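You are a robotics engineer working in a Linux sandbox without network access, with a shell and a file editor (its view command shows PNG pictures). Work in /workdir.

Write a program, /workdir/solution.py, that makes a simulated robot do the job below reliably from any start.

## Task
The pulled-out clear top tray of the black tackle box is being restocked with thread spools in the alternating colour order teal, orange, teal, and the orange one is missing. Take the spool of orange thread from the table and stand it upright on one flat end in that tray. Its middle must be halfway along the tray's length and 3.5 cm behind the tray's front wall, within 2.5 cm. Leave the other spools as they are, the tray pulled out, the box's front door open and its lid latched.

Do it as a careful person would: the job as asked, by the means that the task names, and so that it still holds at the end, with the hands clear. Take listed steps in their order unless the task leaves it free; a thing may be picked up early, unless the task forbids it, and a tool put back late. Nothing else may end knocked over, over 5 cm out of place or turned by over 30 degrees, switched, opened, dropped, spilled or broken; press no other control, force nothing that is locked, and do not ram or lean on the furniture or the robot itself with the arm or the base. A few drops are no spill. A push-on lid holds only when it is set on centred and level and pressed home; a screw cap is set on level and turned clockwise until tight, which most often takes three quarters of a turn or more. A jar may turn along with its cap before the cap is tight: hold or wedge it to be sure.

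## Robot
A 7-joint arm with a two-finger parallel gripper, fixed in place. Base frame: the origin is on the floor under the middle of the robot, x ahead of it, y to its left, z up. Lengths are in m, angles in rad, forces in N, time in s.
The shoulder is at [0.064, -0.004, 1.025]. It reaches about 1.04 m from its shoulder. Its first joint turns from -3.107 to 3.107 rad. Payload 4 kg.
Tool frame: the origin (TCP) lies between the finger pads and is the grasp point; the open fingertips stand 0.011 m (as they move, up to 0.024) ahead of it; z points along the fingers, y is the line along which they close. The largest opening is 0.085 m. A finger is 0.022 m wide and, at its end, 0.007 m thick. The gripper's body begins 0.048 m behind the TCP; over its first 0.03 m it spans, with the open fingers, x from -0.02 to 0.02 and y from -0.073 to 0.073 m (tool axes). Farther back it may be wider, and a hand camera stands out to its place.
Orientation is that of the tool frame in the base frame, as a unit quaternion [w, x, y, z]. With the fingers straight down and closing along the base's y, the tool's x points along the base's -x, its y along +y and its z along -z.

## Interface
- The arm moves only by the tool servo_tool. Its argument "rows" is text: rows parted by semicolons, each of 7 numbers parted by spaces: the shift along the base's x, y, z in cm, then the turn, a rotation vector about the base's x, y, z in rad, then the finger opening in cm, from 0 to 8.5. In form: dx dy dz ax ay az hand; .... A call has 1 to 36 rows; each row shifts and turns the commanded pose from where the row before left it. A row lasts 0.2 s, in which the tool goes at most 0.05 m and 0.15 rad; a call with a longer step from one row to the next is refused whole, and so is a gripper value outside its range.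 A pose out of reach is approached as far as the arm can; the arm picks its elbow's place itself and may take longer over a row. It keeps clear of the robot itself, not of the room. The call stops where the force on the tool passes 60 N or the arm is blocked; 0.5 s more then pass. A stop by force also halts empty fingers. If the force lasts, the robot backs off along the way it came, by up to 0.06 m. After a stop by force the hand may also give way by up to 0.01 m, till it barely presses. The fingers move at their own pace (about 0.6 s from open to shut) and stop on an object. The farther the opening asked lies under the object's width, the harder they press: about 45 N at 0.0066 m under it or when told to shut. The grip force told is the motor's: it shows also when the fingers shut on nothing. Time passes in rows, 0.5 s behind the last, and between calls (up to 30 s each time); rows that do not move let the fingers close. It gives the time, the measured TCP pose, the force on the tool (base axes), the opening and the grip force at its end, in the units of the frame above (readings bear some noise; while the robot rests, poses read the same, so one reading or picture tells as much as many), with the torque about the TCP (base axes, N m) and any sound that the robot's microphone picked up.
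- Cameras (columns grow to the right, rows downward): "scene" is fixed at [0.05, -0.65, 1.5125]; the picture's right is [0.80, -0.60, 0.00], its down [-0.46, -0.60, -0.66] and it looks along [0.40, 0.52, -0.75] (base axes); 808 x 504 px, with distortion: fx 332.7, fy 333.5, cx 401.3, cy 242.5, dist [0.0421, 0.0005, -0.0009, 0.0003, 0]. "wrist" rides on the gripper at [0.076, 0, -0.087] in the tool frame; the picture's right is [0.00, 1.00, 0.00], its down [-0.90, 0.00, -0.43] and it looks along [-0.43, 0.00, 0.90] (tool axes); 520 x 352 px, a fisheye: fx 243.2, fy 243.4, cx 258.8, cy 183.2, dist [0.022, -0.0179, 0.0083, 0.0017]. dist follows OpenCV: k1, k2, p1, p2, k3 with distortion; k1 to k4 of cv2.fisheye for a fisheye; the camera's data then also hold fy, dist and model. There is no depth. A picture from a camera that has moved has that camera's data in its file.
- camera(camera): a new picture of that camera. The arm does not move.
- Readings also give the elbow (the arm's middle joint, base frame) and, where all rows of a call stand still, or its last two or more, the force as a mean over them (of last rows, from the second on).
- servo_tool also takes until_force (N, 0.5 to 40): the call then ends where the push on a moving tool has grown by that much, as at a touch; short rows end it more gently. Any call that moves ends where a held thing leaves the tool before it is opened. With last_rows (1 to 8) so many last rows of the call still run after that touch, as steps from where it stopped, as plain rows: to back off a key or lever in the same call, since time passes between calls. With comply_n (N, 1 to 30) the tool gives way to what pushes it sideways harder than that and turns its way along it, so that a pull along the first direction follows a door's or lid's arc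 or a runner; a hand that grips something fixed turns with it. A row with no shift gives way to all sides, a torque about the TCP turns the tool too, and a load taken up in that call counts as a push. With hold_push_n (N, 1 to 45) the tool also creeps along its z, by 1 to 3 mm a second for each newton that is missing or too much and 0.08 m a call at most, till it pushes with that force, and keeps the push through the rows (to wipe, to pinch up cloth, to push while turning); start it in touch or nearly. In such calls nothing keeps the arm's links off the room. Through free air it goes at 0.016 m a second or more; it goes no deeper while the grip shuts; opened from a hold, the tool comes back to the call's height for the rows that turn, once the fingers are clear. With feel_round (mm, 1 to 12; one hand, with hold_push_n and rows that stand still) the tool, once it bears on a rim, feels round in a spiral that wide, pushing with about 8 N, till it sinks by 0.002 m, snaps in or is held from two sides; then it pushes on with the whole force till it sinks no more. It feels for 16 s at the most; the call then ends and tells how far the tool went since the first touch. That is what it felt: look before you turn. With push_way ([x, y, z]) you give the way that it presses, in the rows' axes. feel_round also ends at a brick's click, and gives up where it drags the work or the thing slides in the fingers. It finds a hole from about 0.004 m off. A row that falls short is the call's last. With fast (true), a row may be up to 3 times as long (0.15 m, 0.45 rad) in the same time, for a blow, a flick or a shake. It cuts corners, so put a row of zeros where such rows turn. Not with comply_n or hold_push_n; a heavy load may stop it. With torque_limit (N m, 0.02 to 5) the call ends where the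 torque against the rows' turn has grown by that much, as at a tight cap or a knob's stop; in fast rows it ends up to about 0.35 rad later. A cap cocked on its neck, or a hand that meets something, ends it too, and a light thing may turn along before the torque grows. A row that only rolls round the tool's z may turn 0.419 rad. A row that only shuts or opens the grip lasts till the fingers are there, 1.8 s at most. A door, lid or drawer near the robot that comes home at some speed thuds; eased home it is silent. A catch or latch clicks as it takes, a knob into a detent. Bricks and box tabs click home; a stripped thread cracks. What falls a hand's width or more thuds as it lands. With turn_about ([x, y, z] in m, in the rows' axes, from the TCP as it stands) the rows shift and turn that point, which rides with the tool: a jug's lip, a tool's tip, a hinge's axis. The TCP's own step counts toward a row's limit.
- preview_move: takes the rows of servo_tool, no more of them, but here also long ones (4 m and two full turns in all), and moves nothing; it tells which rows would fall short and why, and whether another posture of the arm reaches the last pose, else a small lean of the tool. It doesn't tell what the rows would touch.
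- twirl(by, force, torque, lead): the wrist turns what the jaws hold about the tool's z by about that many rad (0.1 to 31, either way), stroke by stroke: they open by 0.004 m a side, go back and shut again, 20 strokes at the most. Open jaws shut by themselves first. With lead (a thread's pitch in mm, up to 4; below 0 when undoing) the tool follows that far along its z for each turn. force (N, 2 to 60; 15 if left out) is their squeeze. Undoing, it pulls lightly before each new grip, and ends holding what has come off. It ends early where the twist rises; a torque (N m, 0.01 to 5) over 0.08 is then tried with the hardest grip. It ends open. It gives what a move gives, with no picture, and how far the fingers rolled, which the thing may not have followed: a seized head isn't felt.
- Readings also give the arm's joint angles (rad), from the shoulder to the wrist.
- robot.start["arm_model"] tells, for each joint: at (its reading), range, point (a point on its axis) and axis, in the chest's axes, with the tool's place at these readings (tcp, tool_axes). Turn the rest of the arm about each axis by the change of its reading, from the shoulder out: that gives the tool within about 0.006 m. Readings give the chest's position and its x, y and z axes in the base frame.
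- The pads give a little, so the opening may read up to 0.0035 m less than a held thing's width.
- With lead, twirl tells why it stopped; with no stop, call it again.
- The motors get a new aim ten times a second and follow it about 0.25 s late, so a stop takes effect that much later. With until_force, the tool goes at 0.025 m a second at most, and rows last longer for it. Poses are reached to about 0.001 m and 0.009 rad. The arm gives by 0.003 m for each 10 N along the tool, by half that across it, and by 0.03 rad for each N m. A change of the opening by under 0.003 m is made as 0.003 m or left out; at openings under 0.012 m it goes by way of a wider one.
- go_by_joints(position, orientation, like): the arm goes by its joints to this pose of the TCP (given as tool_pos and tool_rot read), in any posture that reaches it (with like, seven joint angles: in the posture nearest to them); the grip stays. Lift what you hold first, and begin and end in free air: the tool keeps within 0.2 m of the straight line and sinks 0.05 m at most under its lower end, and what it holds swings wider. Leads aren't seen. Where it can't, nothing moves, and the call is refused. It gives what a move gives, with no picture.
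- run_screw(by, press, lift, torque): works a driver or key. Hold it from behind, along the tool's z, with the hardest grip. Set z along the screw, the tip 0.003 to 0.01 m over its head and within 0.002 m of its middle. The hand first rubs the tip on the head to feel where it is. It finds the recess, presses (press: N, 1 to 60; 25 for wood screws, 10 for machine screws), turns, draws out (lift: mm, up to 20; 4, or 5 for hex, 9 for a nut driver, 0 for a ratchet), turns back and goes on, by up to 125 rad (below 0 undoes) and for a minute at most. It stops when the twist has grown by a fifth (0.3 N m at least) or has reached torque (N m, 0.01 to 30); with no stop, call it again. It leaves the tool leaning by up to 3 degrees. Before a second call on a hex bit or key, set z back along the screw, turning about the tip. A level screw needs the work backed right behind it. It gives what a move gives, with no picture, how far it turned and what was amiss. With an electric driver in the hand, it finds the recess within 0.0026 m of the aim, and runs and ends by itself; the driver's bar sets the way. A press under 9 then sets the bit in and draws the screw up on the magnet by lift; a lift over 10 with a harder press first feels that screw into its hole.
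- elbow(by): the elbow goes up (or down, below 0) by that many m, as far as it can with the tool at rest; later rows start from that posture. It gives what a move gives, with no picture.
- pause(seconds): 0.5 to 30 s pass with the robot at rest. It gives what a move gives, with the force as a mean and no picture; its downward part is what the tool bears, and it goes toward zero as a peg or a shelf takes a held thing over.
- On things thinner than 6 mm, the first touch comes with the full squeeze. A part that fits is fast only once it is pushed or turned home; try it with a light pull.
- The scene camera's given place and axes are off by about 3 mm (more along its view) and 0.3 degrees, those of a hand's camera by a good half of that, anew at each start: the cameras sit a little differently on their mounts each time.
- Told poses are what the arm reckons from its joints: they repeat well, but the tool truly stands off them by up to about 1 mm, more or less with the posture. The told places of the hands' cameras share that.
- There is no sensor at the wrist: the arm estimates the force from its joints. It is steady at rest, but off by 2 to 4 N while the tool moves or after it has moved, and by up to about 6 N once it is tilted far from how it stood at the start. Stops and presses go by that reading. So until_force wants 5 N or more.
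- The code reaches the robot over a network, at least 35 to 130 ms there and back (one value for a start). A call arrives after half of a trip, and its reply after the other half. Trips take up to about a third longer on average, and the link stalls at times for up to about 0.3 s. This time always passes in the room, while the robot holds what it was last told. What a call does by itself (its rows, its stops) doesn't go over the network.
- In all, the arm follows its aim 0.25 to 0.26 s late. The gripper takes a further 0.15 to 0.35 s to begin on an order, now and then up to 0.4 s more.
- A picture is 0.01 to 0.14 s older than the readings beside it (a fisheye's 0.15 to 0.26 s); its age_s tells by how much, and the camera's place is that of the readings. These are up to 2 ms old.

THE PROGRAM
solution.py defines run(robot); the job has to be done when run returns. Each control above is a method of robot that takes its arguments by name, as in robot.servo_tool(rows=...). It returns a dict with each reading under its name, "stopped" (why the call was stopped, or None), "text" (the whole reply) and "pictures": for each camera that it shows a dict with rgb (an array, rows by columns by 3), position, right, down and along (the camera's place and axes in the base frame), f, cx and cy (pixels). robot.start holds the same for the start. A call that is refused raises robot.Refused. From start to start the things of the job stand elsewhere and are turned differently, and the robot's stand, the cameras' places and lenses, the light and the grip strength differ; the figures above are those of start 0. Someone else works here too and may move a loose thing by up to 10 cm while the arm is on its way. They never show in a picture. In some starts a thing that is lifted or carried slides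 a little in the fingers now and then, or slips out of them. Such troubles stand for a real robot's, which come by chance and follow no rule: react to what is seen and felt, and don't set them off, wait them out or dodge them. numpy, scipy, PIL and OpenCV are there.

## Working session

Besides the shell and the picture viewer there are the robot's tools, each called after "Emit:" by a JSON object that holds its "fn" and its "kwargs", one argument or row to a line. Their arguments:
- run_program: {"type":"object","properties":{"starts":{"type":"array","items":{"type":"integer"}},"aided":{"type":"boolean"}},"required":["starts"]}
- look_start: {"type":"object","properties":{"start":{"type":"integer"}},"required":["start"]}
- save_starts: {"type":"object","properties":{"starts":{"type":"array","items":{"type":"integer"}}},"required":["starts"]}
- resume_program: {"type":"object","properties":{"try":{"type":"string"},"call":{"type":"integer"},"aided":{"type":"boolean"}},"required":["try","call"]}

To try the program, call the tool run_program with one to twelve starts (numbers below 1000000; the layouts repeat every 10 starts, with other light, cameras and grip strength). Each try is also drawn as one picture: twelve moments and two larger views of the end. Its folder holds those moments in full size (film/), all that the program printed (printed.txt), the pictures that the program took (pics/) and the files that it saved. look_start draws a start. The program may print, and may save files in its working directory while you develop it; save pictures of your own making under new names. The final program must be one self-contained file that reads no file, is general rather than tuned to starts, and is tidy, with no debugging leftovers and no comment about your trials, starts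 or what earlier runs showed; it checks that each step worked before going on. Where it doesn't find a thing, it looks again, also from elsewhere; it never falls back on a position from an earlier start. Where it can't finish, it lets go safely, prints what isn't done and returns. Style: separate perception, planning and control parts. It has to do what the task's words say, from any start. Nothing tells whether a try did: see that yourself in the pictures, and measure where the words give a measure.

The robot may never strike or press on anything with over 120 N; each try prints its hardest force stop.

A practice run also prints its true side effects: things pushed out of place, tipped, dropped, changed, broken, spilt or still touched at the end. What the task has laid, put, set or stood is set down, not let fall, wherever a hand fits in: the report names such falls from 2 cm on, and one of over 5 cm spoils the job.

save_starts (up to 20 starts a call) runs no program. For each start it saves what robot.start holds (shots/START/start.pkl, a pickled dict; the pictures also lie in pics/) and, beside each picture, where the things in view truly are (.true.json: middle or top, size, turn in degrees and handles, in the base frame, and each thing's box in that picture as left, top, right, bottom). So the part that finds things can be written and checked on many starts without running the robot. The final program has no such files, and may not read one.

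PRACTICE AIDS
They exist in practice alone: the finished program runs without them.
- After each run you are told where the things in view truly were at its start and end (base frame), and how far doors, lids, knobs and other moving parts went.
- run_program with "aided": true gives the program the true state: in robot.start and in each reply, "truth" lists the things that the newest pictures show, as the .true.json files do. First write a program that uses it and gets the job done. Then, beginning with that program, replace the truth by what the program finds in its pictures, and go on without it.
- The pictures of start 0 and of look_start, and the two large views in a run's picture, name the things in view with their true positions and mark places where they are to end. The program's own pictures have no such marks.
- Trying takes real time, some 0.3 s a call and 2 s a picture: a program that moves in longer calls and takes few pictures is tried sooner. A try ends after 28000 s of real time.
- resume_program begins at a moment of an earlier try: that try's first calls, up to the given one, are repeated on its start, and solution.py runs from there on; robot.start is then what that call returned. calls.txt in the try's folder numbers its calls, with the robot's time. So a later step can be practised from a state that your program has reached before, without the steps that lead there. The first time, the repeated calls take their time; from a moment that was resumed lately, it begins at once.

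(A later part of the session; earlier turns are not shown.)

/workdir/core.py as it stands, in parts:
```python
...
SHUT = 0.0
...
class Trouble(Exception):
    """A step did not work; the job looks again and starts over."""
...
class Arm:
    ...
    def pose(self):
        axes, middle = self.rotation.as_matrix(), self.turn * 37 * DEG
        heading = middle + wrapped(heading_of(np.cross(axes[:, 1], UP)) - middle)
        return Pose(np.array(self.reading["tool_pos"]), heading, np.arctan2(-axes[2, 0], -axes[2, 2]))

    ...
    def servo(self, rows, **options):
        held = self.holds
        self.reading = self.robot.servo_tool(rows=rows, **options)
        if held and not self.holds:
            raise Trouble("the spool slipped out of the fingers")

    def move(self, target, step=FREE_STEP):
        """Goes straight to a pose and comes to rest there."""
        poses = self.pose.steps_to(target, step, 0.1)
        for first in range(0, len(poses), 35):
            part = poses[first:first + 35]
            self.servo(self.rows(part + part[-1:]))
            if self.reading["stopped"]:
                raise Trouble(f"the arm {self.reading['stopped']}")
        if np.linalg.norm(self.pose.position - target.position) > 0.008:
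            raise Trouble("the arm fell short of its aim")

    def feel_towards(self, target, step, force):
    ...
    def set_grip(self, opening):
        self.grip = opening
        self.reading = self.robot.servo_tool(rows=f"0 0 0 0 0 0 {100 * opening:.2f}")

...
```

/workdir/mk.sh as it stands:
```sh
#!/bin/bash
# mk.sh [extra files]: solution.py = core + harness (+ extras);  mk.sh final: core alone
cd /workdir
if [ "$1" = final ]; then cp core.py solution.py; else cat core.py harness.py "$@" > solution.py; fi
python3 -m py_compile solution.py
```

Emit:
{"fn": "run_program", "kwargs": {
  "starts": [11,15,3,4],
  "aided": true
}}

```text
start 11: the program ran to its end; ended at 1067 s after 1524 calls; force stops 0; side effects: spool tipped; picture: runs/016_start11/film.png
truly, at the start (base frame, m): thread spool middle [0.55, -0.1, 0.768], turned -90.0 degrees; tackle box top tray compartment top [0.862, -0.065, 0.865], turned -83.0 degrees; thread spool middle [0.53, 0.0, 0.768], turned -90.0 degrees; curtain ring middle [0.59, 0.078, 0.76], turned -90.0 degrees; curtain ring middle [0.59, 0.125, 0.76], turned -90.0 degrees; curtain ring middle [0.64, 0.078, 0.76], turned -90.0 degrees; curtain ring middle [0.64, 0.125, 0.76], turned -90.0 degrees; curtain ring middle [0.69, 0.078, 0.76], turned -90.0 degrees; catalog middle [0.535, -0.29, 0.757], turned -96.0 degrees; thread spool middle [0.81, 0.029, 0.878], turned -90.0 degrees; curtain ring middle [0.69, 0.125, 0.76], turned -90.0 degrees; tackle box lid latch middle [0.872, -0.064, 0.979], turned to 0.0 degrees (shut 0.0, open 90.0); thread spool middle [0.834, -0.169, 0.878], turned -90.0 degrees; tackle box top tray middle [0.861, -0.065, 0.87], slid to 0.12 (shut 0.0, open 0.12); cream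 tube middle [0.72, -0.27, 0.77], turned -165.0 degrees; tackle box front door middle [0.815, -0.069, 0.767], turned to 92.0 degrees (shut 0.0, open 92.0)
truly, at the end (base frame, m): thread spool middle [0.9, -0.07, 0.878], turned 154.0 degrees; tackle box top tray compartment top [0.862, -0.065, 0.865], turned -83.0 degrees; thread spool middle [0.53, 0.0, 0.768], turned -90.0 degrees; curtain ring middle [0.59, 0.078, 0.76], turned -90.0 degrees; curtain ring middle [0.59, 0.125, 0.76], turned -90.0 degrees; curtain ring middle [0.64, 0.078, 0.76], turned -90.0 degrees; curtain ring middle [0.64, 0.125, 0.76], turned -90.0 degrees
truly, parts that move: tackle box lid latch turns from 0 (shut) to 90 (open) degrees: 0 at the start, 0 to 0 on the way, 0 at the end; tackle box top tray slides from 0 (shut) to 120 (open) mm: 120 at the start, 119.9 to 120 on the way, 119.9 at the end; tackle box front door turns from 0 (shut) to 92 (open) degrees: 92 at the start, 92 to 92 on the way, 92 at the end; tackle box handle turns from 0 (shut) to 90 (open) degrees: -0 at the start, -0 to -0 on the way, -0 at the end; tackle box lid turns from 0 (shut) to 100 (open) degrees: -0 at the start, -0 to -0 on the way, -0 at the end; tackle box middle tray slides from 0 (shut) to 120 (open) mm: 0 at the start, 0 to 0 on the way, 0 at the end; tackle box bottom tray slides from 0 (shut) to 120 (open) mm: 0 at the start, 0 to 0 on the way, 0 at the end
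0 dropped uvw[-272, -27, -93] t90 y-52.0 -> OK 3 passes 95s [] uvw[-36, 2, 15] t180 y151.0
1 setup: the fingers closed on nothing
1 dropped uvw[39, -6, 15] t180 y154.0 -> FAILED 14 passes 893s ['the orange spool is not to be seen', 'the orange spool is not to be seen', 'the orange spool is not to be seen', 'the orange spool is not to be seen', 'row 1 steps farther than a row can; nothing moved', 'the orange spool is not to be seen', 'the orange spool is not to be seen', 'the orange spool is not to be seen', 'the orange spool is not to be seen', 'the orange spool is not to be seen', 'the orange spool is not to be seen', 'the orange spool is not to be seen', 'the orange spool is not to be seen', 'the orange spool is not to be seen'] uvw[39, -6, 15] t180 y154.0
Not done: the orange spool was not seen standing upright at its place in the tray.

start 15: the program ran to its end; ended at 593 s after 581 calls; force stops 0; side effects: spool was dropped, not set down; picture: runs/016_start15/film.png
truly, at the start (base frame, m): thread spool middle [0.55, -0.05, 0.768], turned -90.0 degrees; tackle box top tray compartment top [0.862, -0.015, 0.865], turned -83.0 degrees; thread spool middle [0.53, 0.05, 0.768], turned -90.0 degrees; curtain ring middle [0.59, 0.128, 0.76], turned -90.0 degrees; curtain ring middle [0.64, 0.128, 0.76], turned -90.0 degrees; catalog middle [0.535, -0.24, 0.757], turned -96.0 degrees; curtain ring middle [0.59, 0.175, 0.76], turned -90.0 degrees; curtain ring middle [0.64, 0.175, 0.76], turned -90.0 degrees; thread spool middle [0.81, 0.079, 0.878], turned -90.0 degrees; curtain ring middle [0.69, 0.128, 0.76], turned -90.0 degrees; tackle box lid latch middle [0.872, -0.014, 0.979], turned to 0.0 degrees (shut 0.0, open 90.0);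 curtain ring middle [0.69, 0.175, 0.76], turned -90.0 degrees; thread spool middle [0.834, -0.119, 0.878], turned -90.0 degrees; cream tube middle [0.719, -0.22, 0.77], turned -165.0 degrees; tackle box top tray middle [0.861, -0.015, 0.87], slid to 0.12 (shut 0.0, open 0.12)
truly, at the end (base frame, m): thread spool middle [0.828, -0.021, 0.878], turned -89.0 degrees; tackle box top tray compartment top [0.865, -0.015, 0.865], turned -83.0 degrees; tackle box lid latch middle [0.872, -0.014, 0.979], turned to 0.0 degrees (shut 0.0, open 90.0); thread spool middle [0.837, -0.119, 0.878], turned -90.0 degrees; thread spool middle [0.813, 0.079, 0.878], turned -90.0 degrees; tackle box top tray middle [0.864, -0.015, 0.87], slid to 0.1172 (shut 0.0, open 0.12); tackle box handle middle [0.966, -0.003, 1.054], turned to -0.0 degrees (shut 0.0, open 90.0); thread spool middle [0.53, 0.05, 0.768], turned -90.0 degrees; tackle box front door middle [0.815, -0.02, 0.767], turned to 92.0 degrees (shut 0.0, open 92.0); tackle box lid middle [0.984, 0.0, 1.016], turned to -0.0 degrees (shut 0.0, open 100.0); curtain ring middle [0.64, 0.128, 0.76], turned -90.0 degrees; cream tube middle [0.719, -0.22, 0.77], turned -165.0 degrees; curtain ring middle [0.69, 0.128, 0.76], turned -90.0 degrees; curtain ring middle [0.59, 0.128, 0.76], turned -90.0 degrees; curtain ring middle [0.64, 0.175, 0.76], turned -90.0 degrees; curtain ring middle [0.69, 0.175, 0.76], turned -90.0 degrees
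truly, parts that move: tackle box lid latch turns from 0 (shut) to 90 (open) degrees: 0 at the start, 0 to 0 on the way, 0 at the end; tackle box top tray slides from 0 (shut) to 120 (open) mm: 120 at the start, 117.2 to 120 on the way, 117.2 at the end; tackle box handle turns from 0 (shut) to 90 (open) degrees: -0 at the start, -0 to -0 on the way, -0 at the end; tackle box front door turns from 0 (shut) to 92 (open) degrees: 92 at the start, 92 to 92 on the way, 92 at the end; tackle box lid turns from 0 (shut) to 100 (open) degrees: -0 at the start, -0 to -0 on the way, -0 at the end; tackle box middle tray slides from 0 (shut) to 120 (open) mm: 0 at the start, 0 to 0 on the way, 0 at the end; tackle box bottom tray slides from 0 (shut) to 120 (open) mm: 0 at the start, 0 to 0 on the way, 0 at the end
0 dropped uvw[-343, 62, -96] t90 y180.0 -> OK 3 passes 99s [] uvw[-38, 0, 12] t0 y-92.0
1 dropped uvw[-362, -12, -97] t180 y-96.0 -> OK 2 passes 57s [] uvw[-38, 1, 13] t180 y-172.0
2 dropped uvw[-104, 15, -86] t178 y-171.0 -> OK 2 passes 54s [] uvw[-38, 0, 13] t180 y-171.0
3 dropped uvw[-168, -41, -94] t90 y9.0 -> OK 4 passes 130s [] uvw[-37, -1, 14] t0 y14.0
4 dropped uvw[-153, 70, -95] t90 y46.0 -> OK 3 passes 103s [] uvw[-37, -1, 13] t0 y-89.0

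start 3: the program ran to its end; ended at 891 s after 1035 calls; force stops 0; side effects: spool was dropped, not set down; picture: runs/016_start3/film.png
truly, at the start (base frame, m): thread spool middle [0.5, 0.0, 0.768], turned -90.0 degrees; tackle box top tray compartment top [0.812, 0.035, 0.865], turned -83.0 degrees; thread spool middle [0.48, 0.1, 0.768], turned -90.0 degrees; curtain ring middle [0.54, 0.178, 0.76], turned -90.0 degrees; curtain ring middle [0.54, 0.225, 0.76], turned -90.0 degrees; curtain ring middle [0.59, 0.178, 0.76], turned -90.0 degrees; curtain ring middle [0.59, 0.225, 0.76], turned -90.0 degrees; thread spool middle [0.76, 0.129, 0.878], turned -90.0 degrees; curtain ring middle [0.64, 0.178, 0.76], turned -90.0 degrees; curtain ring middle [0.64, 0.225, 0.76], turned -90.0 degrees; tackle box lid latch middle [0.822, 0.036, 0.979], turned to 0.0 degrees (shut 0.0, open 90.0)
truly, at the end (base frame, m): thread spool middle [0.769, 0.027, 0.878], turned -170.0 degrees; tackle box top tray compartment top [0.813, 0.035, 0.865], turned -83.0 degrees; tackle box lid latch middle [0.822, 0.036, 0.979], turned to 0.0 degrees (shut 0.0, open 90.0); thread spool middle [0.786, -0.069, 0.878], turned -90.0 degrees; thread spool middle [0.761, 0.129, 0.878], turned -90.0 degrees; tackle box top tray middle [0.813, 0.035, 0.87], slid to 0.1186 (shut 0.0, open 0.12); tackle box handle middle [0.916, 0.047, 1.054], turned to -0.0 degrees (shut 0.0, open 90.0); thread spool middle [0.48, 0.101, 0.768], turned -92.0 degrees; tackle box front door middle [0.765, 0.03, 0.767], turned to 92.0 degrees (shut 0.0, open 92.0); tackle box lid middle [0.934, 0.05, 1.016], turned to -0.0 degrees (shut 0.0, open 100.0); curtain ring middle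 [0.59, 0.178, 0.76], turned -90.0 degrees; cream tube middle [0.669, -0.17, 0.77], turned -165.0 degrees; curtain ring middle [0.64, 0.178, 0.76], turned -90.0 degrees; curtain ring middle [0.54, 0.178, 0.76], turned -90.0 degrees; curtain ring middle [0.59, 0.225, 0.76], turned -90.0 degrees; curtain ring middle [0.64, 0.225, 0.76], turned -90.0 degrees
truly, parts that move: tackle box lid latch turns from 0 (shut) to 90 (open) degrees: 0 at the start, 0 to 0 on the way, 0 at the end; tackle box top tray slides from 0 (shut) to 120 (open) mm: 120 at the start, 118.6 to 120 on the way, 118.6 at the end; tackle box handle turns from 0 (shut) to 90 (open) degrees: -0 at the start, -0 to -0 on the way, -0 at the end; tackle box front door turns from 0 (shut) to 92 (open) degrees: 92 at the start, 92 to 92 on the way, 92 at the end; tackle box lid turns from 0 (shut) to 100 (open) degrees: -0 at the start, -0 to -0 on the way, -0 at the end; tackle box middle tray slides from 0 (shut) to 120 (open) mm: 0 at the start, 0 to 0 on the way, 0 at the end; tackle box bottom tray slides from 0 (shut) to 120 (open) mm: 0 at the start, 0 to 0 on the way, 0 at the end
0 dropped uvw[-177, 19, -96] t90 y-84.0 -> OK 3 passes 100s [] uvw[-35, 1, 12] t0 y113.0
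1 dropped uvw[-237, 19, -96] t90 y87.0 -> OK 6 passes 211s ['the arm stopped in row 4: the held thing left the tool; the ', 'the spool slipped out of the fingers', 'the arm fell short of its aim', 'the spool slipped out of the fingers'] uvw[-40, 1, 12] t0 y-6.0
2 dropped uvw[-174, -37, -96] t90 y-74.0 -> OK 5 passes 161s ['the spool slipped out of the fingers', 'the spool slipped out of the fingers'] uvw[-34, 1, 12] t0 y-168.0
3 dropped uvw[-362, 118, -96] t90 y-145.0 -> OK 4 passes 151s ['the spool slipped out of the fingers'] uvw[-35, 0, 12] t180 y84.0
4 dropped uvw[-323, 82, -96] t90 y-22.0 -> OK 2 passes 81s [] uvw[-39, 1, 12] t0 y-170.0

start 4: the program ran to its end; ended at 585 s after 583 calls; force stops 0; side effects: spool was dropped, not set down; picture: runs/016_start4/film.png
truly, at the start (base frame, m): thread spool middle [0.55, -0.1, 0.768], turned -90.0 degrees; tackle box top tray compartment top [0.862, -0.065, 0.865], turned -83.0 degrees; catalog middle [0.535, -0.29, 0.757], turned -96.0 degrees; thread spool middle [0.53, 0.0, 0.768], turned -90.0 degrees
truly, at the end (base frame, m): thread spool middle [0.824, -0.07, 0.878], turned 123.0 degrees; tackle box top tray compartment top [0.865, -0.065, 0.865], turned -83.0 degrees; tackle box lid latch middle [0.872, -0.064, 0.979], turned to 0.0 degrees (shut 0.0, open 90.0); thread spool middle [0.813, 0.029, 0.878], turned -90.0 degrees; thread spool middle [0.837, -0.169, 0.878], turned -90.0 degrees; tackle box top tray middle [0.864, -0.065, 0.87], slid to 0.1172 (shut 0.0, open 0.12); tackle box handle middle [0.966, -0.053, 1.054], turned to -0.0 degrees (shut 0.0, open 90.0); thread spool middle [0.53, 0.0, 0.768], turned -90.0 degrees; tackle box front door middle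 [0.815, -0.07, 0.767], turned to 92.0 degrees (shut 0.0, open 92.0); tackle box lid middle [0.984, -0.05, 1.016], turned to -0.0 degrees (shut 0.0, open 100.0); cream tube middle [0.729, -0.256, 0.77], turned -160.0 degrees; curtain ring middle [0.64, 0.078, 0.76], turned -90.0 degrees; curtain ring middle [0.69, 0.078, 0.76], turned -90.0 degrees; curtain ring middle [0.59, 0.078, 0.76], turned -90.0 degrees; curtain ring middle [0.64, 0.125, 0.76], turned -90.0 degrees; curtain ring middle [0.69, 0.125, 0.76], turned -90.0 degrees
truly, parts that move: tackle box lid latch turns from 0 (shut) to 90 (open) degrees: 0 at the start, 0 to 0 on the way, 0 at the end; tackle box top tray slides from 0 (shut) to 120 (open) mm: 120 at the start, 117.2 to 120 on the way, 117.2 at the end; tackle box handle turns from 0 (shut) to 90 (open) degrees: -0 at the start, -0 to -0 on the way, -0 at the end; tackle box front door turns from 0 (shut) to 92 (open) degrees: 92 at the start, 92 to 92 on the way, 92 at the end; tackle box lid turns from 0 (shut) to 100 (open) degrees: -0 at the start, -0 to -0 on the way, -0 at the end; tackle box middle tray slides from 0 (shut) to 120 (open) mm: 0 at the start, 0 to 0 on the way, 0 at the end; tackle box bottom tray slides from 0 (shut) to 120 (open) mm: 0 at the start, 0 to 0 on the way, 0 at the end
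0 dropped uvw[-291, -13, -93] t90 y165.0 -> OK 3 passes 101s [] uvw[-43, -2, 15] t180 y-7.0
1 dropped uvw[-223, -149, -94] t90 y114.0 -> OK 4 passes 119s ['a finger met something beside the spool'] uvw[-43, -10, 14] t180 y-126.0
2 dropped uvw[-64, 29, -80] t88 y-66.0 -> OK 2 passes 68s [] uvw[-42, -2, 15] t180 y59.0
3 dropped uvw[-289, -35, -93] t90 y137.0 -> OK 3 passes 102s [] uvw[-43, -2, 15] t180 y170.0
4 dropped uvw[-294, 77, -95] t0 y108.0 -> OK 2 passes 54s [] uvw[-44, 0, 15] t0 y123.0
```

```bash
cd /workdir && awk '/DROP 0/{f=1} f' runs/016_start11/trace.txt | awk '/DROP 1/{exit} {print}' | tail -32 | cut -c1-260; echo ......; grep -n -B6 -A2 "steps farther" runs/016_start11/trace.txt | cut -c1-260
```

```text
look wrist 30
spool_sightings  -> [S([0.8255, -0.0721, 0.8751] ax[-0.04, -0.02, 1.0] t2 m0.93)]  0.3s
spool_sightings  -> [S([0.8246, -0.073, 0.8757] ax[-0.03, 0.01, 1.0] t2 m0.94)]  0.2s
drift  -> [0.0003, -0.0002, -0.0]  0.0s
drift  -> [0.0013, 0.0006, -0.0]  0.0s
resting_spool  -> S([0.8242, -0.0728, 0.8763] ax[0.0, 0.0, 1.0] t0 m0.92)  0.5s
inspect [S([0.8221, -0.0725, 0.8767] ax[0.0, 0.0, 1.0] t0 m0.00)] -> S([0.8242, -0.0728, 0.8763] ax[0.0, 0.0, 1.0] t0 m0.92)  1.1s
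move [P([0.653, -0.094, 1.053] h7 l30), 0.035] -> None @P([0.653, -0.094, 1.054] h7 l30) t=145.7 F=[-1.3, 1.7, -2.0] o=0.0851 q=[-1.0, 0.8, -1.5, 1.5, -2.2, -1.1, -0.4] 0.0s
look wrist 31
fit_tray  -> T([0.849, -0.078, 0.8761] h6.6 m0.86)  0.3s
move [P([0.731, -0.092, 1.016] h7 l20), 0.035] -> None @P([0.731, -0.092, 1.017] h6 l20) t=147.8 F=[-1.2, 1.0, -1.3] o=0.0851 q=[-0.6, 1.0, -1.3, 1.0, -2.1, -1.3, -0.2] 0.0s
look wrist 32
fit_tray  -> T([0.8602, -0.067, 0.864] h7.8 m0.84)  0.3s
move [P([0.796, -0.064, 0.966] h-17 l10), 0.035] -> None @P([0.796, -0.063, 0.966] h-17 l10) t=150.1 F=[-0.5, 0.0, -0.9] o=0.0851 q=[-0.2, 1.2, -1.1, 0.3, -2.1, -1.7, -0.3] 0.0s
look wrist 33
move [P([0.774, -0.105, 0.956] h33 l10), 0.035] -> None @P([0.774, -0.106, 0.956] h33 l10) t=153.4 F=[-1.2, 0.3, -1.1] o=0.0851 q=[-0.3, 1.2, -1.2, 0.4, -2.1, -1.7, 0.6] 0.0s
look wrist 34
spool_sightings  -> [S([0.8256, -0.0728, 0.8756] ax[-0.02, -0.01, 1.0] t2 m0.93)]  0.2s
spool_sightings  -> [S([0.8236, -0.0715, 0.8766] ax[-0.04, 0.01, 1.0] t2 m0.94)]  0.2s
drift  -> [-0.0002, 0.0005, -0.0]  0.0s
drift  -> [0.0019, -0.0005, -0.0]  0.0s
resting_spool  -> S([0.8241, -0.072, 0.8763] ax[0.0, 0.0, 1.0] t0 m0.89)  0.4s
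inspect [S([0.8242, -0.0728, 0.8763] ax[0.0, 0.0, 1.0] t0 m0.92)] -> S([0.8241, -0.072, 0.8763] ax[0.0, 0.0, 1.0] t0 m0.89)  0.9s
grasp  -> [P([0.818, -0.073, 0.894] h8 l25) o0.062, [P([0.797, -0.076, 0.939] h8 l25)]]  0.6s
set_grip [0.062] -> None @P([0.774, -0.106, 0.956] h33 l10) t=156.4 F=[-1.2, 0.4, -1.3] o=0.0623 q=[-0.3, 1.2, -1.2, 0.4, -2.1, -1.7, 0.6] 0.0s
move [P([0.797, -0.076, 0.939] h8 l25), 0.035] -> None @P([0.796, -0.075, 0.94] h8 l25) t=158.3 F=[-2.4, 0.9, -1.7] o=0.0623 q=[-0.6, 1.1, -1.2, 1.0, -2.1, -1.1, -0.2] 0.0s
look wrist 35
drift  -> [0.0, 0.0, 0.0]  0.0s
feel_towards [P([0.818, -0.073, 0.894] h8 l25), 0.005] -> False @P([0.818, -0.073, 0.895] h8 l25) t=161.2 F=[-1.6, 0.8, -1.4] o=0.0623 q=[-0.5, 1.2, -1.1, 0.9, -2.1, -1.1, -0.2] 0.0s
look wrist 36
drift  -> [0.0, 0.0, 0.0]  0.0s
set_grip [0.0] -> None @P([0.818, -0.073, 0.894] h8 l25) t=162.9 F=[-1.6, 0.8, -1.8] o=0.0 q=[-0.5, 1.2, -1.1, 0.9, -2.1, -1.1, -0.2] 0.0s
......
412-move [P([0.785, -0.198, 0.94] h187 l-25), 0.035] -> None @P([0.785, -0.198, 0.94] h187 l-25) t=452.0 F=[-2.0, 1.2, -2.8] o=0.0851 q=[-0.7, 1.3, -1.6, 0.9, -1.7, -1.4, 3.1] 0.0s
413-look wrist 124
414-look scene 125
415-spool_sightings  -> []  0.1s
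416-spool_sightings  -> [S([0.3192, -0.4679, 0.7678] ax[0.97, 0.01, 0.25] t76 m0.57), S([0.3194, -0.4679, 0.7678] ax[0.96, 0.01, 0.27] t75 m0.58), S([0.3597, -0.4925, 0.7677] ax[0.93, 0.04, 0.35] t69 m0.56), S([0.3598, -0.4924, 0.7677] ax[-0.93, -0.03, -0.37] 
417-move [P([0.736, -0.204, 0.94] h187 l-25), 0.035] -> None @P([0.736, -0.204, 0.94] h187 l-25) t=454.9 F=[-0.7, 1.4, -1.1] o=0.0851 q=[-0.9, 1.3, -1.7, 1.1, -1.7, -1.4, 2.9] 0.0s
418:move RAISED row 1 steps farther than a row can; nothing moved
419:inspect RAISED row 1 steps farther than a row can; nothing moved
420-move [P([0.653, -0.093, 1.055] h7 l30), 0.035] -> None @P([0.653, -0.093, 1.055] h7 l30) t=466.2 F=[-1.9, 1.2, -2.7] o=0.0851 q=[-0.8, 1.3, -2.1, 1.5, -1.6, -1.7, -0.6] 0.0s
421-look wrist 126
```

```bash
cd /workdir && grep -n -B5 -A4 "RAISED" runs/016_start3/trace.txt | cut -c1-250 | head -120
```

```text
197-drift  -> [-0.0019, 0.0002, -0.0]  0.0s
198-feel_towards [P([0.556, 0.02, 0.786] h-3 l33), 0.005] -> False @P([0.556, 0.021, 0.786] h-4 l33) t=196.9 F=[-0.8, 0.5, 1.3] o=0.0624 q=[0.7, 0.9, 0.9, 2.3, 0.9, -0.6, 1.9] 0.0s
199-look wrist 44
200-drift  -> [0.0, 0.0, 0.0]  0.0s
201-set_grip [0.0] -> None @P([0.556, 0.021, 0.786] h-4 l33) t=198.9 F=[-0.9, 0.6, 1.4] o=0.0316 q=[0.7, 0.9, 0.9, 2.3, 0.9, -0.6, 1.9] 0.0s
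202:move RAISED the arm stopped in row 4: the held thing left the tool; the commanded pose is now the measured one
203:move RAISED the spool slipped out of the fingers
204-set_grip [0.085] -> None @P([0.6, 0.005, 1.056] h8 l30) t=205.2 F=[0.0, 0.8, -0.3] o=0.0852 q=[0.9, 0.4, 1.2, 1.7, 2.4, -0.9, 0.8] 0.0s
205-move [P([0.4, -0.0, 1.12] h0 l20), 0.035] -> None @P([0.4, 0.001, 1.12] h-0 l20) t=207.7 F=[0.5, 0.6, 0.6] o=0.0852 q=[1.8, 0.4, 2.4, 1.9, 2.7, -1.3, 0.6] 0.0s
206-look wrist 45
207-fit_tray  -> T([0.8088, 0.031, 0.8628] h7.0 m0.91)  0.2s
--
245-move [P([0.564, 0.007, 0.88] h0 l45), 0.02] -> None @P([0.564, 0.007, 0.88] h-0 l45) t=263.7 F=[1.5, 0.8, 0.7] o=0.0308 q=[0.8, 0.7, 1.1, 2.4, 0.8, -0.8, 2.1] 0.0s
246-move [P([0.564, 0.007, 0.825] h0 l45), 0.02] -> None @P([0.563, 0.005, 0.825] h-0 l45) t=265.1 F=[-0.4, 0.3, -0.7] o=0.0308 q=[0.7, 0.9, 1.0, 2.4, 0.7, -1.0, 2.2] 0.0s
247-move [P([0.564, 0.007, 0.794] h0 l45), 0.02] -> None @P([0.564, 0.008, 0.795] h-0 l45) t=266.3 F=[-0.9, -0.5, 1.0] o=0.0308 q=[0.7, 1.0, 1.0, 2.4, 0.6, -1.0, 2.2] 0.0s
248-feel_towards [P([0.564, 0.007, 0.768] h0 l45), 0.002] -> True @P([0.564, 0.006, 0.78] h-0 l45) t=269.0 F=[-0.5, 1.0, 0.5] o=0.0308 q=[0.7, 1.1, 0.9, 2.4, 0.5, -1.1, 2.2] 0.0s
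249-set_grip [0.052] -> None @P([0.564, 0.006, 0.78] h-0 l45) t=270.2 F=[-0.2, 1.0, -0.3] o=0.0524 q=[0.7, 1.1, 0.9, 2.4, 0.5, -1.1, 2.2] 0.0s
250:move RAISED the arm fell short of its aim
251-set_grip [0.085] -> None @P([0.522, 0.007, 0.824] h0 l45) t=274.2 F=[-0.9, -0.3, -1.3] o=0.0852 q=[0.1, 0.7, 0.1, 2.5, 0.0, -0.8, 3.1] 0.0s
252-move [P([0.6, 0.006, 1.056] h7 l30), 0.035] -> None @P([0.6, 0.006, 1.056] h7 l30) t=277.1 F=[1.7, 0.0, 0.3] o=0.0852 q=[-0.8, 0.4, -1.0, 1.7, 0.5, 0.7, 2.9] 0.0s
253-look wrist 55
254-fit_tray  -> T([0.8074, 0.0313, 0.8646] h7.2 m0.88)  0.2s
--
276-set_grip [0.0] -> None @P([0.567, 0.003, 0.786] h7 l25) t=295.0 F=[-1.2, -0.9, 0.7] o=0.0316 q=[-0.3, 0.7, -0.4, 2.1, 1.8, 0.2, 1.6] 0.0s
277-move [P([0.567, 0.003, 0.831] h7 l25), 0.02] -> None @P([0.567, 0.002, 0.832] h7 l25) t=296.6 F=[-0.2, -0.1, -0.6] o=0.0316 q=[-0.4, 0.6, -0.6, 2.1, 1.3, 0.3, 2.1] 0.0s
278-look wrist 61
279-held_spool  -> S([0.0025, -0.0006, 0.0188] ax[-0.43, 0.0, -0.9] t25 m0.00)  0.1s
280-release_in_tray  -> P([0.763, 0.026, 0.897] h7 l25)  0.0s
281:move RAISED the spool slipped out of the fingers
282-set_grip [0.085] -> None @P([0.598, 0.006, 0.89] h7 l25) t=299.7 F=[0.3, 0.6, -0.1] o=0.0852 q=[-0.6, 0.6, -0.9, 1.9, 1.0, 0.5, 2.4] 0.0s
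283-move [P([0.6, 0.006, 1.056] h7 l30), 0.035] -> None @P([0.6, 0.006, 1.056] h7 l30) t=301.6 F=[-0.9, 1.4, 0.2] o=0.0852 q=[-0.9, 0.5, -1.2, 1.7, 0.7, 0.8, 2.7] 0.0s
284-look wrist 62
285-fit_tray  -> T([0.8076, 0.031, 0.8648] h7.2 m0.88)  0.2s
--
454-set_grip [0.0] -> None @P([0.561, 0.053, 0.786] h7 l25) t=501.9 F=[-0.5, 1.4, 0.7] o=0.0316 q=[-0.6, 1.1, -1.2, 2.1, 1.8, 0.9, 1.7] 0.0s
455-move [P([0.561, 0.053, 0.831] h7 l25), 0.02] -> None @P([0.561, 0.053, 0.83] h7 l25) t=503.4 F=[-0.3, -1.0, -0.2] o=0.0304 q=[-0.7, 1.0, -1.3, 2.1, 1.6, 1.0, 1.8] 0.0s
456-look wrist 98
457-held_spool  -> S([0.0016, -0.0012, 0.0185] ax[-0.42, 0.0, -0.91] t25 m0.00)  0.1s
458-release_in_tray  -> P([0.762, 0.027, 0.897] h7 l25)  0.0s
459:move RAISED the spool slipped out of the fingers
460-set_grip [0.085] -> None @P([0.596, 0.028, 0.894] h7 l25) t=506.6 F=[0.8, -0.3, -0.9] o=0.0852 q=[-0.7, 1.0, -1.4, 1.9, 1.4, 1.0, 2.1] 0.0s
461-move [P([0.599, 0.005, 1.057] h7 l30), 0.035] -> None @P([0.6, 0.005, 1.057] h7 l30) t=508.4 F=[0.0, -0.8, -0.3] o=0.0852 q=[-0.9, 0.8, -1.7, 1.7, 1.2, 1.2, 2.4] 0.0s
462-look wrist 99
463-fit_tray  -> T([0.8079, 0.0308, 0.8654] h6.8 m0.88)  0.2s
--
486-drift  -> [-0.0018, 0.0001, 0.0]  0.0s
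487-feel_towards [P([0.581, 0.038, 0.786] h7 l25), 0.005] -> False @P([0.58, 0.038, 0.786] h7 l25) t=529.2 F=[-0.6, 0.2, 0.7] o=0.0624 q=[-0.6, 1.1, -1.2, 2.0, 1.8, 0.9, 1.8] 0.0s
488-look wrist 106
489-drift  -> [-0.0011, 0.0004, 0.0]  0.0s
490-set_grip [0.0] -> None @P([0.58, 0.038, 0.786] h7 l25) t=531.4 F=[-0.5, 0.3, 0.6] o=0.0304 q=[-0.6, 1.1, -1.2, 2.0, 1.8, 0.9, 1.8] 0.0s
491:move RAISED the spool slipped out of the fingers
492-set_grip [0.085] -> None @P([0.58, 0.038, 0.831] h7 l25) t=534.6 F=[0.2, -0.3, -0.4] o=0.0852 q=[-0.7, 1.0, -1.2, 2.0, 1.6, 0.9, 1.9] 0.0s
493-move [P([0.601, 0.006, 1.056] h7 l30), 0.035] -> None @P([0.601, 0.006, 1.056] h7 l30) t=536.9 F=[-0.3, -0.2, -0.6] o=0.0852 q=[-0.9, 0.8, -1.6, 1.7, 1.1, 1.1, 2.4] 0.0s
494-look wrist 107
495-fit_tray  -> T([0.8075, 0.0306, 0.8656] h7.2 m0.88)  0.2s
--
655-held_spool  -> S([0.0005, -0.0, 0.0168] ax[0.84, 0.0, -0.54] t57 m0.00)  0.0s
656-release_in_tray  -> None  0.0s
657-release_on_table  -> [P([0.559, 0.051, 0.779] h-150 l-50), [P([0.548, 0.018, 0.83] h-88 l33), P([0.548, 0.018, 0.88] h-88 l33), P([0.559, 0.051, 0.88] h-150 l-50), P([0.559, 0.051, 0.824] h-150 l-50)]]  0.5s
658-move [P([0.548, 0.018, 0.88] h-88 l33), 0.02] -> None @P([0.547, 0.018, 0.88] h-88 l33) t=681.6 F=[-0.2, 1.1, -0.4] o=0.032 q=[-0.2, 1.1, -1.2, 1.5, 1.3, 1.7, 0.5] 0.0s
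659-move [P([0.559, 0.051, 0.88] h-150 l-50), 0.02] -> None @P([0.559, 0.052, 0.88] h-150 l-50) t=686.4 F=[0.5, -1.2, -0.6] o=0.0304 q=[-1.1, 1.4, -1.6, 2.3, 2.2, 0.8, -1.1] 0.0s
660:move RAISED the spool slipped out of the fingers
661-set_grip [0.085] -> None @P([0.559, 0.051, 0.824] h-150 l-50) t=689.2 F=[1.3, 0.3, 0.7] o=0.0852 q=[-1.0, 1.5, -1.4, 2.3, 2.4, 0.9, -1.1] 0.0s
662-move [P([0.601, 0.005, 1.056] h7 l30), 0.035] -> None @P([0.6, 0.004, 1.058] h7 l30) t=696.9 F=[0.5, 0.0, 0.0] o=0.0852 q=[-0.8, 1.0, -1.9, 1.7, 1.4, 1.5, 2.3] 0.0s
663-look wrist 144
664-fit_tray  -> T([0.8072, 0.0311, 0.8659] h7.1 m0.88)  0.2s
```

```bash
cd /workdir && python3 - <<'E'
s=open('core.py').read()
def rep(a,b,n=1):
    global s
    assert s.count(a)==n,(a,s.count(a))
    s=s.replace(a,b)
rep('''        self.reading = self.robot.servo_tool(rows=rows, **options)
        if held and not self.holds:
''','''        self.reading = self.robot.servo_tool(rows=rows, **options)
        if held and "left the tool" in (self.reading["stopped"] or ""):
            self.set_grip(SHUT)
        if held and not self.holds:
''')
rep('''                raise Trouble(f"the arm {self.reading['stopped']}")
        if np.linalg.norm(self.pose.position - target.position) > 0.008:
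            raise Trouble("the arm fell short of its aim")
''','''                raise Trouble(f"the arm {self.reading['stopped']}")
            if np.linalg.norm(self.pose.position - part[-1].position) > 0.008:
                raise Trouble("the arm fell short of its aim")
''')
open('core.py','w').write(s)
E
./mk.sh; for s in 11 15; do grep -n -B2 -A1 "DROP 2" runs/015_start$s/trace.txt | cut -c1-150; grep -n "pause" runs/015_start$s/calls.txt | cut -c1-100; done; grep -n "spool_sightings\|drift\|move" runs/016_start11/trace.txt | head -24 | cut -c1-150
```

```text
324-move [P([0.72, -0.079, 0.928] h6 l11), 0.02] -> None @P([0.72, -0.079, 0.927] h7 l11) t=296.5 F=[-1.1, 0.5, -0.8] o=0.0312 q=[-0.5, 1.0, -1.0, 1.0
325-set_grip [0.06] -> None @P([0.72, -0.079, 0.928] h7 l11) t=297.9 F=[-0.9, 0.6, -0.9] o=0.06 q=[-0.5, 1.0, -1.0, 1.0, -2.3, -1.3, -0.2] 0.0s
326:=========== DROP 2
327-set_grip [0.085] -> None @P([0.72, -0.079, 0.928] h7 l11) t=300.6 F=[-0.9, 0.6, -0.9] o=0.0847 q=[-0.5, 1.0, -1.0, 1.0, -2.3, -1.3, -0.2] 0.0s
50:50 70.6 s pause
203:203 223.1 s pause
296:296 299.4 s pause
262-move [P([0.752, -0.023, 0.937] h22 l30), 0.02] -> None @P([0.752, -0.022, 0.937] h22 l30) t=253.4 F=[-0.2, 1.4, 0.0] o=0.0316 q=[0.5, 1.2, 1.6, 1.
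263-set_grip [0.06] -> None @P([0.752, -0.023, 0.937] h22 l30) t=254.5 F=[-0.6, 1.4, 0.3] o=0.0604 q=[0.5, 1.2, 1.6, 1.4, -1.7, 1.6, -1.9] 0.0s
264:=========== DROP 2
265-set_grip [0.085] -> None @P([0.752, -0.023, 0.937] h22 l30) t=257.3 F=[-0.7, 1.4, 0.3] o=0.0852 q=[0.5, 1.2, 1.6, 1.4, -1.7, 1.6, -1.9] 0.0s
33:33 49.3 s pause
126:126 128.9 s pause
251:251 256.1 s pause
1:move [P([0.458, -0.033, 1.12] h-0 l0)] -> None @P([0.459, -0.032, 1.12] h-0 l0) t=1.4 F=[0.2, -0.3, -0.1] o=0.0851 q=[2.2, -0.8, 1.3, 1.4, 0.8, 1.9,
5:move [P([0.637, -0.092, 1.061] h7 l30), 0.035] -> None @P([0.636, -0.092, 1.061] h8 l30) t=20.0 F=[-0.9, 2.2, -1.5] o=0.0851 q=[-1.0, 0.9, -1.6, 1.5
8:move [P([0.742, -0.086, 1.004] h8 l20), 0.035] -> None @P([0.742, -0.086, 1.004] h8 l20) t=22.0 F=[-1.6, 1.2, -2.2] o=0.0851 q=[-0.6, 1.0, -1.4, 1.0
11:move [P([0.464, -0.122, 1.084] h8 l15), 0.035] -> None @P([0.464, -0.122, 1.084] h8 l15) t=25.2 F=[0.2, 1.1, -1.6] o=0.0851 q=[-1.3, 0.8, -1.9, 1.6
14:spool_sightings  -> [S([0.5482, -0.102, 0.7663] ax[-0.05, -0.0, 1.0] t3 m0.75), S([0.3753, -0.2299, 0.7666] ax[0.06, -0.98, 0.17] t80 m0.73), S([0.
15:spool_sightings  -> [S([0.5486, -0.0995, 0.7664] ax[-0.05, -0.04, 1.0] t4 m0.85), S([0.3195, -0.468, 0.7668] ax[0.97, 0.02, 0.26] t75 m0.58), S([0.
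16:move [P([0.52, -0.09, 0.856] h-17 l10), 0.035] -> None @P([0.52, -0.09, 0.857] h-17 l10) t=29.9 F=[-0.6, 1.4, -0.7] o=0.0851 q=[-0.9, 0.9, -1.2, 1.
18:move [P([0.523, -0.116, 0.856] h33 l10), 0.035] -> None @P([0.524, -0.116, 0.857] h32 l10) t=32.6 F=[-2.0, 2.0, -2.2] o=0.0851 q=[-1.1, 1.1, -1.4, 
20:spool_sightings  -> [S([0.5501, -0.1014, 0.7666] ax[-0.03, -0.01, 1.0] t2 m0.93)]  0.4s
21:spool_sightings  -> [S([0.5494, -0.1018, 0.7668] ax[-0.03, -0.0, 1.0] t1 m0.93)]  0.9s
22:drift  -> [-0.0004, -0.0001, 0.0]  0.0s
23:drift  -> [0.0004, 0.0001, -0.0]  0.0s
28:move [P([0.522, -0.105, 0.83] h8 l25), 0.035] -> None @P([0.522, -0.105, 0.83] h8 l25) t=39.4 F=[-0.8, 0.4, -1.2] o=0.0623 q=[-1.1, 1.0, -1.3, 2.1,
30:drift  -> [0.0004, 0.0006, -0.0]  0.0s
33:drift  -> [-0.0003, 0.0008, -0.0]  0.0s
35:move [P([0.544, -0.102, 0.83] h8 l25), 0.02] -> None @P([0.544, -0.103, 0.83] h8 l25) t=45.1 F=[-1.8, 2.5, -2.5] o=0.0315 q=[-1.1, 1.1, -1.3, 2.1, 
36:move [P([0.72, -0.107, 0.934] h1 l16), 0.02] -> None @P([0.72, -0.106, 0.933] h0 l17) t=48.1 F=[-2.2, 1.1, -2.8] o=0.0315 q=[-0.7, 1.1, -1.3, 1.1, 
40:move [P([0.654, -0.097, 1.054] h8 l30), 0.035] -> None @P([0.654, -0.097, 1.053] h8 l30) t=53.7 F=[-0.9, 0.4, -2.2] o=0.0851 q=[-1.0, 0.9, -1.6, 1.
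43:move [P([0.741, -0.084, 1.004] h8 l20), 0.035] -> None @P([0.742, -0.083, 1.004] h8 l20) t=55.6 F=[-1.5, 0.2, -1.4] o=0.0851 q=[-0.6, 1.0, -1.4, 1.
46:move [P([0.464, -0.117, 1.084] h7 l15), 0.035] -> None @P([0.464, -0.118, 1.084] h7 l15) t=58.6 F=[-0.2, 1.5, -1.9] o=0.0851 q=[-1.3, 0.7, -1.8, 1.
49:spool_sightings  -> [S([0.5925, -0.1315, 0.7658] ax[0.8, 0.58, -0.15] t81 m0.86), S([0.4157, -0.2254, 0.7665] ax[0.03, -0.98, 0.22] t77 m0.71), S([
50:spool_sightings  -> [S([0.5923, -0.1278, 0.7661] ax[0.78, 0.62, -0.08] t85 m0.84), S([0.3194, -0.4679, 0.7667] ax[0.97, 0.01, 0.25] t75 m0.58), S([
51:move [P([0.564, -0.119, 0.856] h-18 l10), 0.035] -> None @P([0.563, -0.119, 0.856] h-18 l10) t=63.6 F=[-0.5, 0.2, -0.9] o=0.0851 q=[-0.9, 1.0, -1.2
53:move [P([0.567, -0.144, 0.856] h32 l10), 0.035] -> None @P([0.567, -0.144, 0.856] h32 l10) t=66.4 F=[-0.6, 1.6, -2.1] o=0.0851 q=[-1.0, 1.2, -1.4, 
```

Emit:
{"fn": "resume_program", "kwargs": {
  "try": "015_start11",
  "call": 296,
  "aided": true
}}

```text
start 11: the program ran to its end; ended at 496 s after 160 calls; force stops 1, the hardest at 65 N; side effects: none; picture: runs/017_start11/film.png
truly, at the start (base frame, m): thread spool middle [0.55, -0.1, 0.768], turned -90.0 degrees; tackle box top tray compartment top [0.862, -0.065, 0.865], turned -83.0 degrees; thread spool middle [0.53, 0.0, 0.768], turned -90.0 degrees; curtain ring middle [0.59, 0.078, 0.76], turned -90.0 degrees; curtain ring middle [0.59, 0.125, 0.76], turned -90.0 degrees; curtain ring middle [0.64, 0.078, 0.76], turned -90.0 degrees; curtain ring middle [0.64, 0.125, 0.76], turned -90.0 degrees; curtain ring middle [0.69, 0.078, 0.76], turned -90.0 degrees; catalog middle [0.535, -0.29, 0.757], turned -96.0 degrees;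 thread spool middle [0.81, 0.029, 0.878], turned -90.0 degrees; curtain ring middle [0.69, 0.125, 0.76], turned -90.0 degrees; tackle box lid latch middle [0.872, -0.064, 0.979], turned to 0.0 degrees (shut 0.0, open 90.0); thread spool middle [0.834, -0.169, 0.878], turned -90.0 degrees; tackle box top tray middle [0.861, -0.065, 0.87], slid to 0.12 (shut 0.0, open 0.12); cream tube middle [0.72, -0.27, 0.77], turned -165.0 degrees; tackle box front door middle [0.815, -0.069, 0.767], turned to 92.0 degrees (shut 0.0, open 92.0)
truly, at the end (base frame, m): thread spool middle [0.827, -0.071, 0.878], turned 78.0 degrees; tackle box top tray compartment top [0.866, -0.065, 0.865], turned -83.0 degrees; tackle box lid latch middle [0.872, -0.064, 0.979], turned to 0.0 degrees (shut 0.0, open 90.0); thread spool middle [0.838, -0.169, 0.878], turned -90.0 degrees; thread spool middle [0.814, 0.03, 0.878], turned -90.0 degrees; tackle box top tray middle [0.865, -0.065, 0.87], slid to 0.116 (shut 0.0, open 0.12); tackle box handle middle [0.966, -0.053, 1.054], turned to -0.0 degrees (shut 0.0, open 90.0); thread spool middle [0.53, 0.0, 0.768], turned -90.0 degrees; tackle box front door middle [0.815, -0.069, 0.767], turned to 92.0 degrees (shut 0.0, open 92.0); tackle box lid middle [0.984, -0.05, 1.016], turned to -0.0 degrees (shut 0.0, open 100.0); cream tube middle [0.72, -0.27, 0.77], turned -165.0 degrees; curtain ring middle [0.64, 0.079, 0.76], turned -90.0 degrees; curtain ring middle [0.69, 0.078, 0.76], turned -90.0 degrees; curtain ring middle [0.59, 0.078, 0.76], turned -90.0 degrees; catalog middle [0.529, -0.241, 0.757], turned -93.0 degrees; curtain ring middle [0.64, 0.125, 0.76], turned -90.0 degrees
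truly, parts that move: tackle box lid latch turns from 0 (shut) to 90 (open) degrees: 0 at the start, 0 to 0 on the way, 0 at the end; tackle box top tray slides from 0 (shut) to 120 (open) mm: 120 at the start, 113.7 to 120 on the way, 116 at the end; tackle box front door turns from 0 (shut) to 92 (open) degrees: 92 at the start, 92 to 92 on the way, 92 at the end; tackle box handle turns from 0 (shut) to 90 (open) degrees: -0 at the start, -0 to -0 on the way, -0 at the end; tackle box lid turns from 0 (shut) to 100 (open) degrees: -0 at the start, -0 to -0 on the way, -0 at the end; tackle box middle tray slides from 0 (shut) to 120 (open) mm: 0 at the start, 0 to 0 on the way, 0 at the end; tackle box bottom tray slides from 0 (shut) to 120 (open) mm: 0 at the start, 0 to 0 on the way, 0 at the end
Looking again: the spool slipped out of the fingers.
Looking again: the spool slipped out of the fingers.
Done: the orange spool stands upright at its place in the tray.
```

Emit:
{"fn": "resume_program", "kwargs": {
  "try": "015_start15",
  "call": 251,
  "aided": true
}}

```text
start 15: the program ran to its end; ended at 334 s after 55 calls; force stops 0; side effects: spool was dropped, not set down; picture: runs/018_start15/film.png
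truly, at the start (base frame, m): thread spool middle [0.55, -0.05, 0.768], turned -90.0 degrees; tackle box top tray compartment top [0.862, -0.015, 0.865], turned -83.0 degrees; thread spool middle [0.53, 0.05, 0.768], turned -90.0 degrees; curtain ring middle [0.59, 0.128, 0.76], turned -90.0 degrees; curtain ring middle [0.64, 0.128, 0.76], turned -90.0 degrees; catalog middle [0.535, -0.24, 0.757], turned -96.0 degrees; curtain ring middle [0.59, 0.175, 0.76], turned -90.0 degrees; curtain ring middle [0.64, 0.175, 0.76], turned -90.0 degrees; thread spool middle [0.81, 0.079, 0.878], turned -90.0 degrees; curtain ring middle [0.69, 0.128, 0.76], turned -90.0 degrees; tackle box lid latch middle [0.872, -0.014, 0.979], turned to 0.0 degrees (shut 0.0, open 90.0); curtain ring middle [0.69, 0.175, 0.76], turned -90.0 degrees; thread spool middle [0.834, -0.119, 0.878], turned -90.0 degrees; cream tube middle [0.719, -0.22, 0.77], turned -165.0 degrees; tackle box top tray middle [0.861, -0.015, 0.87], slid to 0.12 (shut 0.0, open 0.12)
truly, at the end (base frame, m): thread spool middle [0.828, -0.02, 0.878], turned 11.0 degrees; tackle box top tray compartment top [0.866, -0.015, 0.865], turned -83.0 degrees; tackle box lid latch middle [0.872, -0.014, 0.979], turned to 0.0 degrees (shut 0.0, open 90.0); thread spool middle [0.839, -0.119, 0.878], turned -90.0 degrees; thread spool middle [0.814, 0.08, 0.878], turned -90.0 degrees; tackle box top tray middle [0.865, -0.015, 0.87], slid to 0.1157 (shut 0.0, open 0.12); tackle box handle middle [0.966, -0.003, 1.054], turned to -0.0 degrees (shut 0.0, open 90.0); thread spool middle [0.53, 0.05, 0.768], turned -90.0 degrees; tackle box front door middle [0.815, -0.02, 0.767], turned to 92.0 degrees (shut 0.0, open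 92.0); tackle box lid middle [0.984, 0.0, 1.016], turned to -0.0 degrees (shut 0.0, open 100.0); curtain ring middle [0.64, 0.128, 0.76], turned -90.0 degrees; cream tube middle [0.719, -0.22, 0.77], turned -165.0 degrees; curtain ring middle [0.69, 0.128, 0.76], turned -90.0 degrees; curtain ring middle [0.59, 0.128, 0.76], turned -90.0 degrees; curtain ring middle [0.64, 0.175, 0.76], turned -90.0 degrees; curtain ring middle [0.69, 0.175, 0.76], turned -90.0 degrees
truly, parts that move: tackle box lid latch turns from 0 (shut) to 90 (open) degrees: 0 at the start, 0 to 0 on the way, 0 at the end; tackle box top tray slides from 0 (shut) to 120 (open) mm: 120 at the start, 115.7 to 120 on the way, 115.7 at the end; tackle box handle turns from 0 (shut) to 90 (open) degrees: -0 at the start, -0 to -0 on the way, -0 at the end; tackle box front door turns from 0 (shut) to 92 (open) degrees: 92 at the start, 92 to 92 on the way, 92 at the end; tackle box lid turns from 0 (shut) to 100 (open) degrees: -0 at the start, -0 to -0 on the way, -0 at the end; tackle box middle tray slides from 0 (shut) to 120 (open) mm: 0 at the start, 0 to 0 on the way, 0 at the end; tackle box bottom tray slides from 0 (shut) to 120 (open) mm: 0 at the start, 0 to 0 on the way, 0 at the end
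Done: the orange spool stands upright at its place in the tray.
```

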